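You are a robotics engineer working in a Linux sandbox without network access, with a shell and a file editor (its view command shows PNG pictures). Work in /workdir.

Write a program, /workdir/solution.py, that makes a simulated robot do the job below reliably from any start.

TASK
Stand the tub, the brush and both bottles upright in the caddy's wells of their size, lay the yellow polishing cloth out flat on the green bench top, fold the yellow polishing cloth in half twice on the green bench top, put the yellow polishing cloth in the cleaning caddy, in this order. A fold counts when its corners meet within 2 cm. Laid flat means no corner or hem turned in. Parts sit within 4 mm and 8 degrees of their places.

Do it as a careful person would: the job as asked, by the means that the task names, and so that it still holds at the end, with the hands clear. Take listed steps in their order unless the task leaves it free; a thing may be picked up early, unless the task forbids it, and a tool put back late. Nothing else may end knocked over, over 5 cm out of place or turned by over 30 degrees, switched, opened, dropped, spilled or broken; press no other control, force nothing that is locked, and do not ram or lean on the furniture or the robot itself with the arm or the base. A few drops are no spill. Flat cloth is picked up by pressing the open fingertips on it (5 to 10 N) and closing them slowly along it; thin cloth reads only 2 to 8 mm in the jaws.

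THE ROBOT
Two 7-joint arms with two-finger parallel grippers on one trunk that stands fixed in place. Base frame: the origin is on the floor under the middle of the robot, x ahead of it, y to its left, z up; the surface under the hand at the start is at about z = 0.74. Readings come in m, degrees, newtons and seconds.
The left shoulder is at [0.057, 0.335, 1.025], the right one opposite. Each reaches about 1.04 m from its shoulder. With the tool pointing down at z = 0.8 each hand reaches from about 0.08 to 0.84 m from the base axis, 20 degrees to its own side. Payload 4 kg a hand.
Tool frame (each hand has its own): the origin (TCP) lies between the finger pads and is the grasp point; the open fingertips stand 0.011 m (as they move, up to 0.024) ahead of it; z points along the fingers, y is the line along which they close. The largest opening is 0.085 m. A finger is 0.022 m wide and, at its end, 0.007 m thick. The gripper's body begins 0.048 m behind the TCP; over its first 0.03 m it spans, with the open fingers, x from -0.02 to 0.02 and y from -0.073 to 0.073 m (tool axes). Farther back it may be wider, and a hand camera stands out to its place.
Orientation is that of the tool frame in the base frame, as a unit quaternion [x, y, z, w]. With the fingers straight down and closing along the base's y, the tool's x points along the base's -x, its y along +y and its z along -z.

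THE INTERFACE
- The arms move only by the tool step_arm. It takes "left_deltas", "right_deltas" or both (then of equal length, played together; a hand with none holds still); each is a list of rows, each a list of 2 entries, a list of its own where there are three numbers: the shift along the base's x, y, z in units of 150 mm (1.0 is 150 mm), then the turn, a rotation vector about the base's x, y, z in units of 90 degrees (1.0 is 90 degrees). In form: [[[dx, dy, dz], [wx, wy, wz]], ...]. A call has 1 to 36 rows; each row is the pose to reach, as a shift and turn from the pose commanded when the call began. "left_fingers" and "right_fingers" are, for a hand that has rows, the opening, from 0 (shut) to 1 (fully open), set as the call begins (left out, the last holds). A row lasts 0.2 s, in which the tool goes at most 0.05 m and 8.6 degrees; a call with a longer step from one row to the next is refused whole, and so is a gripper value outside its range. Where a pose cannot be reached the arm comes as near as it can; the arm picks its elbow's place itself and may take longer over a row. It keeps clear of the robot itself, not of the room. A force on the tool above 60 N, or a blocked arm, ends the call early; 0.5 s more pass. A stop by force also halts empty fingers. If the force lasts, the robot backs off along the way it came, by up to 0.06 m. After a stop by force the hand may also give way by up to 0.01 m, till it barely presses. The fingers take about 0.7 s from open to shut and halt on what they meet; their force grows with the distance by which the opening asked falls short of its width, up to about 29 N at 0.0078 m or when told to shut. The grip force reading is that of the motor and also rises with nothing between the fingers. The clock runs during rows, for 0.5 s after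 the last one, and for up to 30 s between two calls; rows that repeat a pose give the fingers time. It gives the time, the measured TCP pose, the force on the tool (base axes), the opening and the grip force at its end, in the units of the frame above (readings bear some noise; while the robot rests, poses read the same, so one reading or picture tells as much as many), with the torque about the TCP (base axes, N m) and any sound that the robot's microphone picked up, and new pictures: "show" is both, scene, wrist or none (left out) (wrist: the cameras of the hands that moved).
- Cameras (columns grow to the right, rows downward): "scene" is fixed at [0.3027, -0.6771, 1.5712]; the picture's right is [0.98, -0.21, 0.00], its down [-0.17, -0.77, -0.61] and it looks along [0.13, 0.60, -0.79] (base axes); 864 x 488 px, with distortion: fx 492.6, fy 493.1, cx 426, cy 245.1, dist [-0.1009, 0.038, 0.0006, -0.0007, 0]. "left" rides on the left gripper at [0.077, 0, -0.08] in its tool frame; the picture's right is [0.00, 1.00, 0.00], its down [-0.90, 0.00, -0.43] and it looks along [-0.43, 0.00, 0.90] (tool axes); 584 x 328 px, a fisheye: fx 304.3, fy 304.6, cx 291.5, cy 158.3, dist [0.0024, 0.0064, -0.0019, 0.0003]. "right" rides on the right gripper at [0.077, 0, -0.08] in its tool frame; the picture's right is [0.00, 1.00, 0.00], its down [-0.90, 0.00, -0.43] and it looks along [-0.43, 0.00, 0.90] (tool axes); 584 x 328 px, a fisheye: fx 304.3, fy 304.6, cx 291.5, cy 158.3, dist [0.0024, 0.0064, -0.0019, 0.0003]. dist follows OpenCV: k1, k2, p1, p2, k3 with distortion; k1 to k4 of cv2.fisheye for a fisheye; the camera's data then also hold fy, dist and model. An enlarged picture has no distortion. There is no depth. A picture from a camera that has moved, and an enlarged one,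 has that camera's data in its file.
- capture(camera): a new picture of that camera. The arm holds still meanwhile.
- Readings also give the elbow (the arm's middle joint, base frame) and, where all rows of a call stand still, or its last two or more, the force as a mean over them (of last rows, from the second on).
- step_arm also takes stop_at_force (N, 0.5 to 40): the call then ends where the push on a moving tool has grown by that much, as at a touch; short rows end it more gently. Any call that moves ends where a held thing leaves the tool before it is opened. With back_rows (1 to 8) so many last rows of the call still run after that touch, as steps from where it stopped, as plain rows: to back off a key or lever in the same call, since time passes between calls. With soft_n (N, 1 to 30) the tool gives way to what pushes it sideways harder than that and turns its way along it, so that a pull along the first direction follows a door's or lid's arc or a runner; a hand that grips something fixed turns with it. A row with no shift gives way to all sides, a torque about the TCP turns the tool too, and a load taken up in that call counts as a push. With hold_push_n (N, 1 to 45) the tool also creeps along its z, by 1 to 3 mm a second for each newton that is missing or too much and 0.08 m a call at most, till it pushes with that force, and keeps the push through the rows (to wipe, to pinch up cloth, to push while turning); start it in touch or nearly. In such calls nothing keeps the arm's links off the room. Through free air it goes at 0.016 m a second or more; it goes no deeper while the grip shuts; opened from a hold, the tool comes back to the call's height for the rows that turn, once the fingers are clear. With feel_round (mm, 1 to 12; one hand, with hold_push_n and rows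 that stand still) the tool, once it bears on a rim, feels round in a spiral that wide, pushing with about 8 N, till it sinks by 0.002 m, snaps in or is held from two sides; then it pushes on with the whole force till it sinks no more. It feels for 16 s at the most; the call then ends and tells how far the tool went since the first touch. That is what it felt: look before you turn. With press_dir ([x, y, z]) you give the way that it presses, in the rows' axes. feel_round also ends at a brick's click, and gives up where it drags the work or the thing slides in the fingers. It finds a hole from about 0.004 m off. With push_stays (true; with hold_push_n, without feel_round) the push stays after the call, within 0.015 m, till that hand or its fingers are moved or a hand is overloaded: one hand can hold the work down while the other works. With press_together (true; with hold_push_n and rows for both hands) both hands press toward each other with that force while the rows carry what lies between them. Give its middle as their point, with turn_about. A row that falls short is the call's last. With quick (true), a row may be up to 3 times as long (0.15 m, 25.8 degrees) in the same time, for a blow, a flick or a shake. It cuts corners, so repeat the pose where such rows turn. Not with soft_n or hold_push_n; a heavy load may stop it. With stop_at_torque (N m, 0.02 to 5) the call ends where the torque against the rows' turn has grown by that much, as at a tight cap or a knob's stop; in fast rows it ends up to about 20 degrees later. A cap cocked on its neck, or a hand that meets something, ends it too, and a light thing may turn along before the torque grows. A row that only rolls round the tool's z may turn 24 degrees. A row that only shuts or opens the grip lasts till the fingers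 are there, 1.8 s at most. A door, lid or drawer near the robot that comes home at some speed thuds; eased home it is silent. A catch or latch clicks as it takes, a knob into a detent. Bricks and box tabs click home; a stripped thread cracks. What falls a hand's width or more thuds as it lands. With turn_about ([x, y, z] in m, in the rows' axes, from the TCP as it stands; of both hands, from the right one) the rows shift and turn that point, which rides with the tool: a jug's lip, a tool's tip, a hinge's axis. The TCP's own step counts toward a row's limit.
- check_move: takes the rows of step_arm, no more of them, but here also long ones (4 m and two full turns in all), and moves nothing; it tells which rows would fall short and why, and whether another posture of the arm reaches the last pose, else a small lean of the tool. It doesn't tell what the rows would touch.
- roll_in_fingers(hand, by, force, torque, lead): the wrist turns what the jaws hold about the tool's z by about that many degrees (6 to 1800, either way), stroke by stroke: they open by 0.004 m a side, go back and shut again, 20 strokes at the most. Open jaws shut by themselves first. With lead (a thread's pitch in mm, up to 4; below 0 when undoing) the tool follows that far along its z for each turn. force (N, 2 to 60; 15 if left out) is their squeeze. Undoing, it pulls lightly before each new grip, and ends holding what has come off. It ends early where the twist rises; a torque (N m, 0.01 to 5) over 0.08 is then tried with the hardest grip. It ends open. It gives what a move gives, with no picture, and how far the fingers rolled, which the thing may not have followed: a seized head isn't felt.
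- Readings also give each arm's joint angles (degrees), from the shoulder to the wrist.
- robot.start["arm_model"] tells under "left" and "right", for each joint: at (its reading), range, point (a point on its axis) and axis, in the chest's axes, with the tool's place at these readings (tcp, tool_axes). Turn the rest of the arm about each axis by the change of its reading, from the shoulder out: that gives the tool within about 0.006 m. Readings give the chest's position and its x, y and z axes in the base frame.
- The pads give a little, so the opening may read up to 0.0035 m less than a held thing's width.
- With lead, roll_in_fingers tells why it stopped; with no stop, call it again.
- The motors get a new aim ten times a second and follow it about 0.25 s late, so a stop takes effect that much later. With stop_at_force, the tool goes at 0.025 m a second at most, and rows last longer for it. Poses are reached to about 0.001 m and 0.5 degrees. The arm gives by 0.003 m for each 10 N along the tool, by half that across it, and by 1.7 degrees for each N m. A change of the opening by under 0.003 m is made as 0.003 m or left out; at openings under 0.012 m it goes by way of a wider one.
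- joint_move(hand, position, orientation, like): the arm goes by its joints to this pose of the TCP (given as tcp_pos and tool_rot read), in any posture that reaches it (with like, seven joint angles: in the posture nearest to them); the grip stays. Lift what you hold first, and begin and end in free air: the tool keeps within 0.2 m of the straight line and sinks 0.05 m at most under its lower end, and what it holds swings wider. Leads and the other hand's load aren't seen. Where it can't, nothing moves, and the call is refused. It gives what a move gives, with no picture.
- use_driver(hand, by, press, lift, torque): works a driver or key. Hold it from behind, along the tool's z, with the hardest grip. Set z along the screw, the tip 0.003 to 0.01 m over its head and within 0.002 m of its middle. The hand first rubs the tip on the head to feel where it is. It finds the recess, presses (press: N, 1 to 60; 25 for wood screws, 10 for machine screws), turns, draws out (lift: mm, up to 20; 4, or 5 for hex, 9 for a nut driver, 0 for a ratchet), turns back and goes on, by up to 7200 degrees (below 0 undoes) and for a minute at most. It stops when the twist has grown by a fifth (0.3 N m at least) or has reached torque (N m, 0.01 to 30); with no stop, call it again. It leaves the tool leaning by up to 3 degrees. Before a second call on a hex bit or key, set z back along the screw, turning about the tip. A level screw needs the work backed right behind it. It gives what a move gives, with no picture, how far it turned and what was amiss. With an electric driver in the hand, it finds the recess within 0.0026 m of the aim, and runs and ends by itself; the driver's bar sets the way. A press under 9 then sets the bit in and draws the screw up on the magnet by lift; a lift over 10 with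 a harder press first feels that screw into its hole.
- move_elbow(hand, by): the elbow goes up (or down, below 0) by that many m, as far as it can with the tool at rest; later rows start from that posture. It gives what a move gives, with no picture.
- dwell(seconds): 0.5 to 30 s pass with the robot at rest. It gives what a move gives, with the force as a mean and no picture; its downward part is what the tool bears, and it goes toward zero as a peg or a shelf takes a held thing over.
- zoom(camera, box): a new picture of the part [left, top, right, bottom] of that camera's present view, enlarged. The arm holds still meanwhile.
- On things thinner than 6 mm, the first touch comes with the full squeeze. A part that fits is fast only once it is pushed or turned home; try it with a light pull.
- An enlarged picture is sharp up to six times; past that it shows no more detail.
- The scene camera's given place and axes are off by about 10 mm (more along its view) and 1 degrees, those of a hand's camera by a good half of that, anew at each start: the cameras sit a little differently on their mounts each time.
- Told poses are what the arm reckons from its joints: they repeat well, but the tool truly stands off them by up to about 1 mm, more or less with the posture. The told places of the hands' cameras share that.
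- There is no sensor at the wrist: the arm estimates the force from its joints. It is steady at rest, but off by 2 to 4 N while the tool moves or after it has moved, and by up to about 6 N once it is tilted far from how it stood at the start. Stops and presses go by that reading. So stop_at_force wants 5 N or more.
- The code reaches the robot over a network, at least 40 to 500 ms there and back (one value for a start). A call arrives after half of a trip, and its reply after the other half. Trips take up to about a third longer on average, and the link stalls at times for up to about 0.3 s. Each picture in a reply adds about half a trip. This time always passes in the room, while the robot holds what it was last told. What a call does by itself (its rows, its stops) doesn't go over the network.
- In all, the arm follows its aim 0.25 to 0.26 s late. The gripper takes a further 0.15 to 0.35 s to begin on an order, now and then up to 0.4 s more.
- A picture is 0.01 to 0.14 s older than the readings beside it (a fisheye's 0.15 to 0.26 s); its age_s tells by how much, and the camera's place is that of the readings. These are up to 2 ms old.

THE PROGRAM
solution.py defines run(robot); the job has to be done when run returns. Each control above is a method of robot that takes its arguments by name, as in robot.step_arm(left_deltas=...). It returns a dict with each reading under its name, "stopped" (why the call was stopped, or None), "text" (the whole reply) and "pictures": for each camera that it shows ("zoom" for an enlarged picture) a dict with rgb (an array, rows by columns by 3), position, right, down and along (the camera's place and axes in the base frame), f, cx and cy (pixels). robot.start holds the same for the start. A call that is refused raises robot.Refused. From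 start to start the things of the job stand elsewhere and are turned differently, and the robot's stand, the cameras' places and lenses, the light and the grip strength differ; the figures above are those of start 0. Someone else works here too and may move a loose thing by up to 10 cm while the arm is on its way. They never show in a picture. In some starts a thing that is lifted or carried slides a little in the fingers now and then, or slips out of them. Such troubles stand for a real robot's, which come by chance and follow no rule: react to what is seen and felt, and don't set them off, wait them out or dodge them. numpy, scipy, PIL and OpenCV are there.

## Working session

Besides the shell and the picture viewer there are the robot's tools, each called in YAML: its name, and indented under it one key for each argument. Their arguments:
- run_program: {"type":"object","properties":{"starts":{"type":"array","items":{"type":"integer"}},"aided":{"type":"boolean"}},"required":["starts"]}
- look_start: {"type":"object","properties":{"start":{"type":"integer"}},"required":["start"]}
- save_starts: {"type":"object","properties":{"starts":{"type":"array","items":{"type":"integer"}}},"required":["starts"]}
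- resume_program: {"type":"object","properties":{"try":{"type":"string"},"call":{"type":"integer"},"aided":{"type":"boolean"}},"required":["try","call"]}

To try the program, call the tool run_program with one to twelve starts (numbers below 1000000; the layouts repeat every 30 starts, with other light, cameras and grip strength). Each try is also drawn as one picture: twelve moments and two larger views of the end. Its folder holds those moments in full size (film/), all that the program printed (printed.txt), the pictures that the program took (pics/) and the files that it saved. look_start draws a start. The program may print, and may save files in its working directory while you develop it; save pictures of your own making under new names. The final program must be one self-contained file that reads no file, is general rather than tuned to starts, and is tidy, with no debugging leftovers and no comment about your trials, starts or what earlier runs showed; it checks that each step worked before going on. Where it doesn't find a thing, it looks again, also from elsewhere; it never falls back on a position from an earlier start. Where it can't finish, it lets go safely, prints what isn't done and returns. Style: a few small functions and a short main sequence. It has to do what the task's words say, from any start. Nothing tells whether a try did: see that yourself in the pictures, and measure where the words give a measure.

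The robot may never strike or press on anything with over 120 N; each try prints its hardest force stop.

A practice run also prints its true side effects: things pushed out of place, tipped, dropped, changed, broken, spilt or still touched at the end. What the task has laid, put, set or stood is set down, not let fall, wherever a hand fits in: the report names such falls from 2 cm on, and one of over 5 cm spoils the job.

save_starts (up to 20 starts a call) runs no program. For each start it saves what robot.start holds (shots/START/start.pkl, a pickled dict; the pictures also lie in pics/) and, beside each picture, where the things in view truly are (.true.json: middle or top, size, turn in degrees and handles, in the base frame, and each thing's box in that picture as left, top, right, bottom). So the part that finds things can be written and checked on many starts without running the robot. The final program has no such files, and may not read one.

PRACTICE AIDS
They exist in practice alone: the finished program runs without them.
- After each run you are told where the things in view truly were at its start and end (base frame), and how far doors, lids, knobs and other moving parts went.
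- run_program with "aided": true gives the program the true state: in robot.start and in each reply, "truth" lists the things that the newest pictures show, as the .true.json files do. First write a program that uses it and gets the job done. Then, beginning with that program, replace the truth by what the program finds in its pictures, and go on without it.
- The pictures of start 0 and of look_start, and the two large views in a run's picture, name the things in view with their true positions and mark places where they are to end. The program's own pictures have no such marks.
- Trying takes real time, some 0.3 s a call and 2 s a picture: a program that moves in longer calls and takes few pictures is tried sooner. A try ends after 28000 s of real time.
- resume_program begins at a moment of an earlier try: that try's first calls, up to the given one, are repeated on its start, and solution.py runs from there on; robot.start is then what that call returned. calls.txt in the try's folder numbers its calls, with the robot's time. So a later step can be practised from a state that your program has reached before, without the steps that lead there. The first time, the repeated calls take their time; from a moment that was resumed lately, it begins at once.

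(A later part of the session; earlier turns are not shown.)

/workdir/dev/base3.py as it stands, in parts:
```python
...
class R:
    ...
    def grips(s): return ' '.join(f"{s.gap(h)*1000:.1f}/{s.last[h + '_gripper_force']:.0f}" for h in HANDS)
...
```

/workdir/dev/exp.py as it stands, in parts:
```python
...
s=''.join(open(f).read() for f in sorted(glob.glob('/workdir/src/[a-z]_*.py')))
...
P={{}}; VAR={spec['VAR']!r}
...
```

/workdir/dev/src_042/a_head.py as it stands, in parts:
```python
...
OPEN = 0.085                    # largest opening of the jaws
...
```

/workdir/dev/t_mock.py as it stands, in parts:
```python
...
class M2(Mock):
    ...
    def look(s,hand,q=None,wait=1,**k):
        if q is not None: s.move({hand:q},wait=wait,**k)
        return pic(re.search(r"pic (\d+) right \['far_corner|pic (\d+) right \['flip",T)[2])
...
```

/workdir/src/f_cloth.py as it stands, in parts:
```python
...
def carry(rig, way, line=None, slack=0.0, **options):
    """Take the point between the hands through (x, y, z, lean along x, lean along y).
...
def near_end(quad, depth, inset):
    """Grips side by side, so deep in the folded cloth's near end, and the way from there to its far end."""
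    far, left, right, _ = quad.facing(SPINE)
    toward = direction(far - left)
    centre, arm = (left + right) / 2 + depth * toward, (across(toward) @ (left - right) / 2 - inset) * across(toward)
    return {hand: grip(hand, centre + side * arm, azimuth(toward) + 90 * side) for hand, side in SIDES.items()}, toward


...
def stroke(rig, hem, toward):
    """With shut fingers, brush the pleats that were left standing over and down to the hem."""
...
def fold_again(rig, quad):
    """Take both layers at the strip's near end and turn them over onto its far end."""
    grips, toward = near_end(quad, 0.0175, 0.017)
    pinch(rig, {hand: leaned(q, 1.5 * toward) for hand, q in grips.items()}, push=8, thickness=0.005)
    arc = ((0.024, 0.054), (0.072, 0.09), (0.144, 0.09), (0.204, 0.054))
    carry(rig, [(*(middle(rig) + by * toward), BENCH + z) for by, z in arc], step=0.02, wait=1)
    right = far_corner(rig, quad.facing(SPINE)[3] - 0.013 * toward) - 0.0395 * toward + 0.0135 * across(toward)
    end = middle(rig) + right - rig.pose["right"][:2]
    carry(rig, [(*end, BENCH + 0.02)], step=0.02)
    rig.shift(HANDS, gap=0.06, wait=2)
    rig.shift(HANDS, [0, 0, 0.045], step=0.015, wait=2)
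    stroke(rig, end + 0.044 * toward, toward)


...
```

```bash
cd /workdir && cat dev/x43.py dev/exp.py dev/build.sh; cat dev/t_run.py
```

```text
SUB=[("range(14)","range(8)"),("shut=0.012)","shut=P['shut'])"),
("(-0.018, 0.0125), (0, 0.0105), (0.004, 0.0105), (0.008, 0.0145)","(-0.018, P['z']+.002), (0, P['z']), (0.004, P['z']), (0.008, P['z']+.004)"),
("    carry(rig, way[2:], step=0.015)\n","    rig.look('right')\n    carry(rig, way[2:], step=0.015)\n"),
("    stroke(rig, end + 0.044","    rig.look('right')\n    stroke(rig, end + 0.044")]
S=[4,14,24,10,23,11,17,8,3,16,9,13]
VAR={s:{'shut':(.012,.0100)[k%2],'z':(.0105,.012)[k//2%2]} for k,s in enumerate(S)}
# exp.py spec.py : cloth-only build with literal->expression substitutions (SUB list) and VAR dict start->params
import sys,glob
spec={}; exec(open(sys.argv[1]).read(),spec)
s=''.join(open(f).read() for f in sorted(glob.glob('/workdir/src/[a-z]_*.py')))
for a,b in spec['SUB']:
    assert s.count(a)==1,(a,s.count(a)); s=s.replace(a,b)
s+=open('/workdir/dev/known.py').read()+f'''
P={{}}; VAR={spec['VAR']!r}
def run(robot):
    rig, st = quick_start(robot); P.update(VAR[st]); print("RESULT variant", P)
    try: stow_cloth(rig); print("The items")
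    except Trouble as t: print("Not done", t)
'''+spec.get('EXTRA','')+open('/workdir/dev/dbg.py').read()
open('/workdir/solution.py','w').write(s); compile(s,'s','exec'); print(list(spec['VAR']))
#!/bin/bash
# build.sh [main file] : debug build ; build.sh final
cd /workdir
if [ "$1" = final ]; then cat src/[a-z]_*.py | grep -v '# *DEV$' > solution.py; else cat src/[a-z]_*.py $1 dev/dbg.py > solution.py; fi
python3 -m py_compile solution.py
import re,glob,sys,numpy as np
for d in sorted(glob.glob(f'/workdir/runs/{sys.argv[1]}_start*'),key=lambda d:int(d.split('start')[1])):
    if len(sys.argv)>2 and d.split('start')[1] not in sys.argv[2].split(','): continue
    print('==',d.split('start')[1])
    for l in open(d+'/log.txt'):
        if re.match(r'RESULT after|RESULT variant|Trying|Not done|The items|REFUSED|RESULT CRASH|RESULT   (aim|in caddy)',l) or 'TEXT' in l and not 'as much as was asked' in l: print('  ',l.strip().replace('RESULT ','').replace('TRUE open','T')[:190])
```

```bash
cd /workdir && diff dev/src_042/f_cloth.py src/f_cloth.py | head -80; cat dev/t_tr.py dev/t_st.py dev/t_f4.py dev/dbg.py
```

```text
41,42c41,45
< def pinch(rig, grips, gap=0.04, push=7, thickness=0.0045):
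<     """Press the open fingertips on the cloth, shut them along it and lift the pleats a little."""
---
> def pinch(rig, grips, gap=0.04, push=7, thickness=0.0045, shut=0.0, aside=None):
>     """Press the open fingertips on the cloth, shut them along it and lift the pleats a little.
> 
>     With `aside`, each hand comes down so far off its place and slides in, under any fold that overhangs it.
>     """
44c47,50
<     rig.move({hand: [q + 0.16 * UP, q + 0.02 * UP, q] for hand, q in down.items()}, gap=gap, step=0.045)
---
>     off = {hand: q + np.r_[aside[hand], 0.003, 0, 0, 0] for hand, q in down.items()} if aside else down
>     rig.move({hand: [q + 0.16 * UP, q + 0.02 * UP, q] for hand, q in off.items()}, gap=gap, step=0.045)
>     if aside:
>         rig.move({hand: [q + 0.003 * UP, q] for hand, q in down.items()}, step=0.008)
50c56
<             rig.shift(grips, hold_push_n=push, press_dir=[0, 0, -1], gap=0)
---
>             rig.shift(grips, hold_push_n=push, press_dir=[0, 0, -1], gap=shut)
53c59
<         rig.shift(grips, [0, 0, 0.012], gap=0)
---
>         rig.shift(grips, [0, 0, 0.012], gap=shut)
141c147
<     """Grips on the two corners that are neatest and likeliest to end one hem, and the headings to hang them at; or None."""
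---
>     """Grips on the two neatest corners that may end one hem, the headings to hang them at, and the corners; or None."""
148c154
<             options.append((cost + sum(costs), dict(zip(HANDS, grips)), dict(zip(HANDS, headings))))
---
>             options.append((cost + sum(costs), *(dict(zip(HANDS, both)) for both in (grips, headings, (a, b)))))
161,164c167,171
<             grips = {"left": grip("left", a.place - 0.014 * along + 0.013 * inward, azimuth(along) - 180, 360),
<                      "right": grip("right", b.place + 0.014 * along + 0.013 * inward, azimuth(along), 360)}
<             if feasible(rig, grips):
<                 return grips
---
>             for inset in (0.014, 0.029, 0.044):
>                 grips = {"left": grip("left", a.place - inset * along + 0.013 * inward, azimuth(along) - 180, 360),
>                          "right": grip("right", b.place + 0.014 * along + 0.013 * inward, azimuth(along), 360)}
>                 if feasible(rig, grips):
>                     return grips
198c205,213
< def shake_out(rig, corners):
---
> def stretch(rig, span):
>     """Draw the hands that far apart, or till the cloth is taut. Returns half their distance."""
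>     arm = rig.pose["left"][:2] - middle(rig)
>     by = np.r_[max(span / 2 - norm(arm), 0) * direction(arm), 0, 0, 0, 0]
>     rig.move({hand: rig.pose[hand] + side * by for hand, side in SIDES.items()}, step=0.005, stop_at_force=6)
>     return norm(rig.pose["left"][:2] - middle(rig))
> 
> 
> def shake_out(rig, plan):
200,201c215,216
<     grips, headings = corners
<     pinch(rig, grips)
---
>     grips, headings, corners = plan
>     pinch(rig, grips, aside={hand: -0.018 * corner.inward for hand, corner in corners.items()})
203,205c218
<     arm = rig.pose["left"][:2] - middle(rig)
<     half = max(norm(arm), 0.1)
<     rig.move({hand: pose(rig.spot + side * half * direction(arm), 1.1, rig.pose[hand][3]) for hand, side in SIDES.items()}, step=0.01)
---
>     half = stretch(rig, 0.21) - 0.005
207,208c220
<     rig.move({hand: pose(rig.spot + [0, side * max(half, 0.12)], 1.1, headings[hand]) for hand, side in SIDES.items()},
<              step=0.005, stop_at_force=6)
---
>     stretch(rig, 0.24)
262c274
<     rig.move(along((-0.045, 0.013), (-0.018, 0.0105), (0, 0.0085), (0.004, 0.0085), (0.008, 0.0125), (0.008, 0.05)), step=0.008)
---
>     rig.move(along((-0.045, 0.015), (-0.018, 0.0125), (0, 0.0105), (0.004, 0.0105), (0.008, 0.0145), (0.008, 0.05)), step=0.008)
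290c302
<     pinch(rig, near_end(quad, 0.0365, 0.018)[0], OPEN, 10, 0.009)
---
>     pinch(rig, near_end(quad, 0.0365, 0.018)[0], OPEN, 10, 0.009, shut=0.012)
# corner trace from fold 1 on, in the strip's frame
import re,glob,sys,numpy as np
for d in sorted(glob.glob(f'/workdir/runs/{sys.argv[1]}_start*'),key=lambda d:int(d.split('start')[1])):
    if len(sys.argv)>2 and d.split('start')[1] not in sys.argv[2].split(','): continue
    T=open(d+'/log.txt').read(); i=T.find('RESULT after 3')
    if i<0: continue
    L=T[T.rfind(' pic ',0,i)-5:].split('\n'); a=None; print('==',d.split('start')[1]); last=None
    for l in L:
        m=re.search(r"pic \d+ \w+ \['(\w+)'.*?(\[\[.*?\]\])",l)
        if m:
            C=np.array(eval(m[2]))
            if a is None: a=C[0]+C[3]-C[1]-C[2]; a[2]=0; a/=np.linalg.norm(a); v=np.array([-a[1],a[0],0]); o=(C[0]+C[3])/2
            if last is not None and np.abs(C-last).max()<.0015: continue
            last=C; D=C[[0,3,2,1]]-o
            print('  ',m[1].ljust(11),'a',np.int32(np.round(1000*D@a)),'v',np.int32(np.round(1000*D@v)),'z',np.int32(np.round(1000*(C[[0,3,2,1],2]-.74))),'max %d'%(1000*max(np.linalg.norm(p-q) for p in C for q in C)))
        m=re.search(r"\['(\w+)', '(\w+)'\] s \| l \[(.*?)\] F(\[.*?\]) (g\S+).*\| r \[(.*?)\] F(\[.*?\]) (g\S+)",l)
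        if m and a is not None and 'fold_again' in m[1]+m[2] and '-v' in sys.argv:
            H=np.array([m[3].split(),m[6].split()],float)-o; print('        ',m[1],np.int32(1000*H@a),np.int32(1000*H@v),np.int32(1000*(H[:,2]+o[2]-.764)),m[4],m[7],m[5],m[8])
        if 'after 4' in l and '-4' in sys.argv: break
# corner trace during the stow relative to the right hand's fingertips, in the caddy frame (far, left, up); order c0(bottom outer) c3 c2 c1
import re,glob,sys,numpy as np
for d in sorted(glob.glob(f'/workdir/runs/{sys.argv[1]}_start*'),key=lambda d:int(d.split('start')[1])):
    if len(sys.argv)>2 and sys.argv[2]!='*' and d.split('start')[1] not in sys.argv[2].split(','): continue
    T=open(d+'/log.txt').read(); i=max(T.rfind('RESULT after 4'),T.rfind('f2 done'))
    if i<0 or 'hem_stow' in T: continue
    print('==',d.split('start')[1],*re.findall(r'RESULT variant (.*)',T)); H=None; last=None
    for l in T[T.rfind(' pic ',0,i)-5:].split('\n'):
        m=re.search(r"\| l \[(.*?)\] F(\[.*?\]) (g\S+).*\| r \[(.*?)\] F(\[.*?\]) (g\S+)",l)
        if m: H=np.array(m[4].split(),float); g=(m[3],m[6])
        m=re.search(r"pic \d+ \w+ \['(\w+)'.*?(\[\[.*?\]\])",l)
        if m:
            C=np.array(eval(m[2]))[[0,3,2,1]]
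            if last is not None and np.abs(C-last).max()<.0015: continue
            last=C; o=H-[0,0,.024] if H is not None else C.mean(0)*[1,1,0]+[0,0,.74]; D=np.int32(np.round(1000*(C-o)))
            print('  ',m[1].ljust(12),'x',D[:,0],'y',D[:,1],'dz',D[:,2],'z',np.int32(np.round(1000*(C[:,2]-.74))),'max %d'%(1000*max(np.linalg.norm(p-q) for p in C for q in C)),g if H is not None else '')
# flip pinch: right hand's place relative to both plies' corners, gaps, and what came of it
import re,glob,sys,numpy as np
rows=[]
for r in sys.argv[1:]:
  for d in sorted(glob.glob(f'/workdir/runs/{r}_start*')):
    T=open(d+'/log.txt').read(); m=re.search(r"\['pinch', '(flip|fold_again)'\]",T)
    if not m: continue
    pics=lambda s:[np.array(eval(x)) for x in re.findall(r"pic \d+ \w+ \[.*?\] (\[\[.*?\]\])",s)]
    C=pics(T[:m.start()])[-1]; rest=T[m.start():]
    a=C[0]+C[3]-C[1]-C[2]; a[2]=0; a/=np.linalg.norm(a); v=np.array([-a[1],a[0],0])
    L=re.findall(r"\['pinch', '(?:flip|fold_again)'\] s \| l \[(.*?)\] F\[.*?\] g([\d.]+)/(\d+).*\| r \[(.*?)\] F\[.*?\] g([\d.]+)/(\d+)",rest)
    H=np.array(L[1][3].split(),float); K=re.findall(r"\['carry', '(?:flip|fold_again)'\] s .*?g([\d.]+)/.*g([\d.]+)/",rest)
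    mid=re.search(r"pic \d+ \w+ \['(?:flip|far_corner)'.*?\] (\[\[.*?\]\])",rest); end=re.search(r"pic \d+ \w+ \['search'.*?\] (\[\[.*?\]\])",rest)
    if not(mid and end and K): continue
    M=np.array(eval(mid[1])); E=np.array(eval(end[1])); b=(E[0]+E[3])/2
    rows.append((1000*(H-C[1])@a,f"{d.split('/')[-1]:14s} from c2 {1000*(H-C[2])@a:4.0f} v {1000*(H-C[1])@v:3.0f} gaps L {L[-2][1]:>4},{K[0][0]:>4} R {L[-2][4]:>4},{K[0][1]:>4} midz c2,c1 {np.int32(1000*(M[[2,1],2]-.74))} end a {np.int32(1000*(E[[2,1]]-b)@a)} v {np.int32(1000*(E[[2,1]]-b)@v)} z {np.int32(1000*(E[[2,1],2]-.74))} max {1000*max(np.linalg.norm(p-q) for p in E for q in E):.0f}"))
for x,s in sorted(rows): print(f'{x:4.1f}',s)
# ---- development only
import pickle, time, builtins
np.set_printoptions(precision=4, suppress=True, linewidth=200)
_log = open('log.txt', 'a'); _t0 = time.time()
def print(*a): builtins.print(*a, file=_log, flush=True)
class Spy:
    def __init__(s, robot): s.r = robot; s.start = robot.start; s.Refused = robot.Refused; s.n = 0; s.calls = 0; s.truth = None
    def cloth(s):
        th = [t for t in s.truth or [] if 'own_corners' in t]
        if not th: return ''
        C = np.array(th[0]['own_corners']); d = lambda a, b: int(1000 * norm(C[a] - C[b]))
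        return f"TRUE open {th[0]['lies_open']} top {th[0]['top_z']} edges {[d(k, k - 1) for k in range(4)]} diag {[d(0, 2), d(1, 3)]} z {np.int32(C[:, 2] * 1000 - 740.5).tolist()}"
    def __getattr__(s, name):
        import sys
        def call(**kw):
            f = sys._getframe(1); chain = []
            while f and f.f_code.co_name != 'run': chain.append(f.f_code.co_name); f = f.f_back
            chain = [c for c in chain if c not in ('move', 'shift', 'look', '<lambda>', '<genexpr>', '<listcomp>', '<dictcomp>')][:2] or ['run']
            try: r = getattr(s.r, name)(**kw)
            except s.Refused as e: print('REFUSED', name, chain, e); raise
            s.calls += 1
            if name in ('capture', 'zoom'):
                p = next(iter(r['pictures'].values())); s.n += 1; s.truth = r.get('truth'); rig = sys._getframe(1).f_locals.get('self'); h = kw['camera']
                pickle.dump({'pic': p, 'truth': s.truth, 'mount': rig.mount[h] if rig else None, 'gap': rig.gap(h) if rig else None}, open('%03d_%s.pkl' % (s.n, chain[0]), 'wb'))
                th = [t for t in s.truth or [] if 'own_corners' in t]
                print(f'#{s.calls} pic', s.n, h, chain, *([th[0]['own_corners'], th[0]['top_z'], th[0]['lies_open']] if th else []))
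            else:
                hands = [h for h in HANDS if h + '_deltas' in kw or kw.get('hand') == h]
                extra = [l for l in r['text'].split('\n') if not l.startswith(('left_', 'right_', 'chest', 't:', 'left joints', 'right joints', 'stops so far'))]
                print(f"#{s.calls} {time.time()-_t0:.0f}s t={r['t']}", chain, name[0], *[f"| {h[0]} {np.round(r[h+'_tcp_pos'],4)} F{r[h+'_wrist_force']} g{r[h+'_finger_gap']*1000:.1f}/{r[h+'_gripper_force']:.0f} q{np.round(r[h+'_joint angles']).astype(int).tolist()}".replace(', ', ',') for h in hands])
                if extra: print('   TEXT', extra)
            return r
        return call
_run = run
def run(robot):
    try: _run(Spy(robot))
    except Exception:
        import traceback; print(traceback.format_exc()); print('RESULT CRASH')
```

```bash
cd /workdir && python3 - <<'E'
p='src/f_cloth.py'; s=open(p).read()
for a,b in [("thickness=0.0045, shut=0.0, aside=None","thickness=0.0045, aside=None"),("press_dir=[0, 0, -1], gap=shut)","press_dir=[0, 0, -1], gap=0)"),("[0, 0, 0.012], gap=shut)","[0, 0, 0.012], gap=0)"),
(", OPEN, 10, 0.009, shut=0.012)",", OPEN, 10, 0.009)"),
("(-0.045, 0.015), (-0.018, 0.0125), (0, 0.0105), (0.004, 0.0105), (0.008, 0.0145)","(-0.045, 0.013), (-0.018, 0.0105), (0, 0.0085), (0.004, 0.0085), (0.008, 0.0125)"),
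("near_end(quad, 0.0175, 0.017)","near_end(quad, 0.0195, 0.017)"),("for hand, q in grips.items()}, push=8, thickness=0.005)","for hand, q in grips.items()}, 0.044, 8, 0.005)"),
("0.0395 * toward + 0.0135 * across","0.0395 * toward + 0.0155 * across")]:
    assert s.count(a)==1,a; s=s.replace(a,b)
open(p,'w').write(s)
E
cat > dev/x44.py <<'E'
SUB=[("range(14)","range(8)"),(", OPEN, 10, 0.009)",", OPEN, P['push'], 0.009)"),
("0.06 * side * across","P['off'] * side * across"),
("(0, 0.0085), (0.004, 0.0085), (0.008, 0.0125), (0.008, 0.05))","(0, 0.0085), *(((0.003, 0.0075), (0.003, 0.003), (0.003, 0.003), (0.003, 0.02), (0.003, 0.05)) if P['dip'] else ((0.004, 0.0085), (0.008, 0.0125), (0.008, 0.05))))"),
("    carry(rig, way[2:], step=0.015)\n","    rig.look('right')\n    carry(rig, way[2:], step=0.015)\n"),
("    stroke(rig, end + 0.044","    rig.look('right')\n    stroke(rig, end + 0.044")]
S=[4,14,24,10,23,11,17,8,3,16,9,13]
VAR={s:{'push':(10,14)[k%2],'off':(.06,.072,.072)[k%3],'dip':(1,1,0)[k%3]} for k,s in enumerate(S)}
E
python3 dev/exp.py dev/x44.py; cat dev/t_mock.py | head -30
```

```text
[4, 14, 24, 10, 23, 11, 17, 8, 3, 16, 9, 13]
import sys; sys.argv=['x']; __name__='m'
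exec(open('/workdir/dev/lib.py').read()); exec(open('/workdir/dev/mock.py').read().split("    def capture")[0]); import re
class M2(Mock):
    n=0
    def cloth(s): return ''
    def step_arm(s,**k):
        r=Mock.step_arm(s,**k); r['left_finger_gap']=r['right_finger_gap']=.003; return r
for st in (4,11,23):
    d=f'/workdir/runs/041_start{st}'; T=open(d+'/log.txt').read(); pic=lambda n: load(glob.glob(f'{d}/{int(n):03d}_*.pkl')[0])
    P=[pic(n) for n in re.findall(r'RESULT (?:heap|spread|fold1|fold2|stow) (\d+)',T)]; robot=M2(f'x_start{st}'); rig=Rig(robot)
    rig.spot=np.array(re.search(r'RESULT   grips \[(.*?)\]',T)[1].split(),float); cad=find_caddy(P[-1]); it=iter(P)
    def look(s,hand,q=None,wait=1,**k):
        if q is not None: s.move({hand:q},wait=wait,**k)
        return pic(re.search(r"pic (\d+) right \['far_corner|pic (\d+) right \['flip",T)[2])
    Rig.look=look
    def locate_caddy(rig): rig.caddy=cad
    def survey(rig,closest,z):
        rig.rise(); rig.park('left'); rig.swing('right',viewpoint('right',rig.spot,.58)); print('t',round(robot.t)); return trace_cloth(next(it),z)[0]
    stow_cloth(rig); survey=None
    rig.rise(); fetch(rig,trace_cloth(P[-1],.75)[0]); fetch(rig,trace_cloth(P[0],.75)[0]); let_go(rig)
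```

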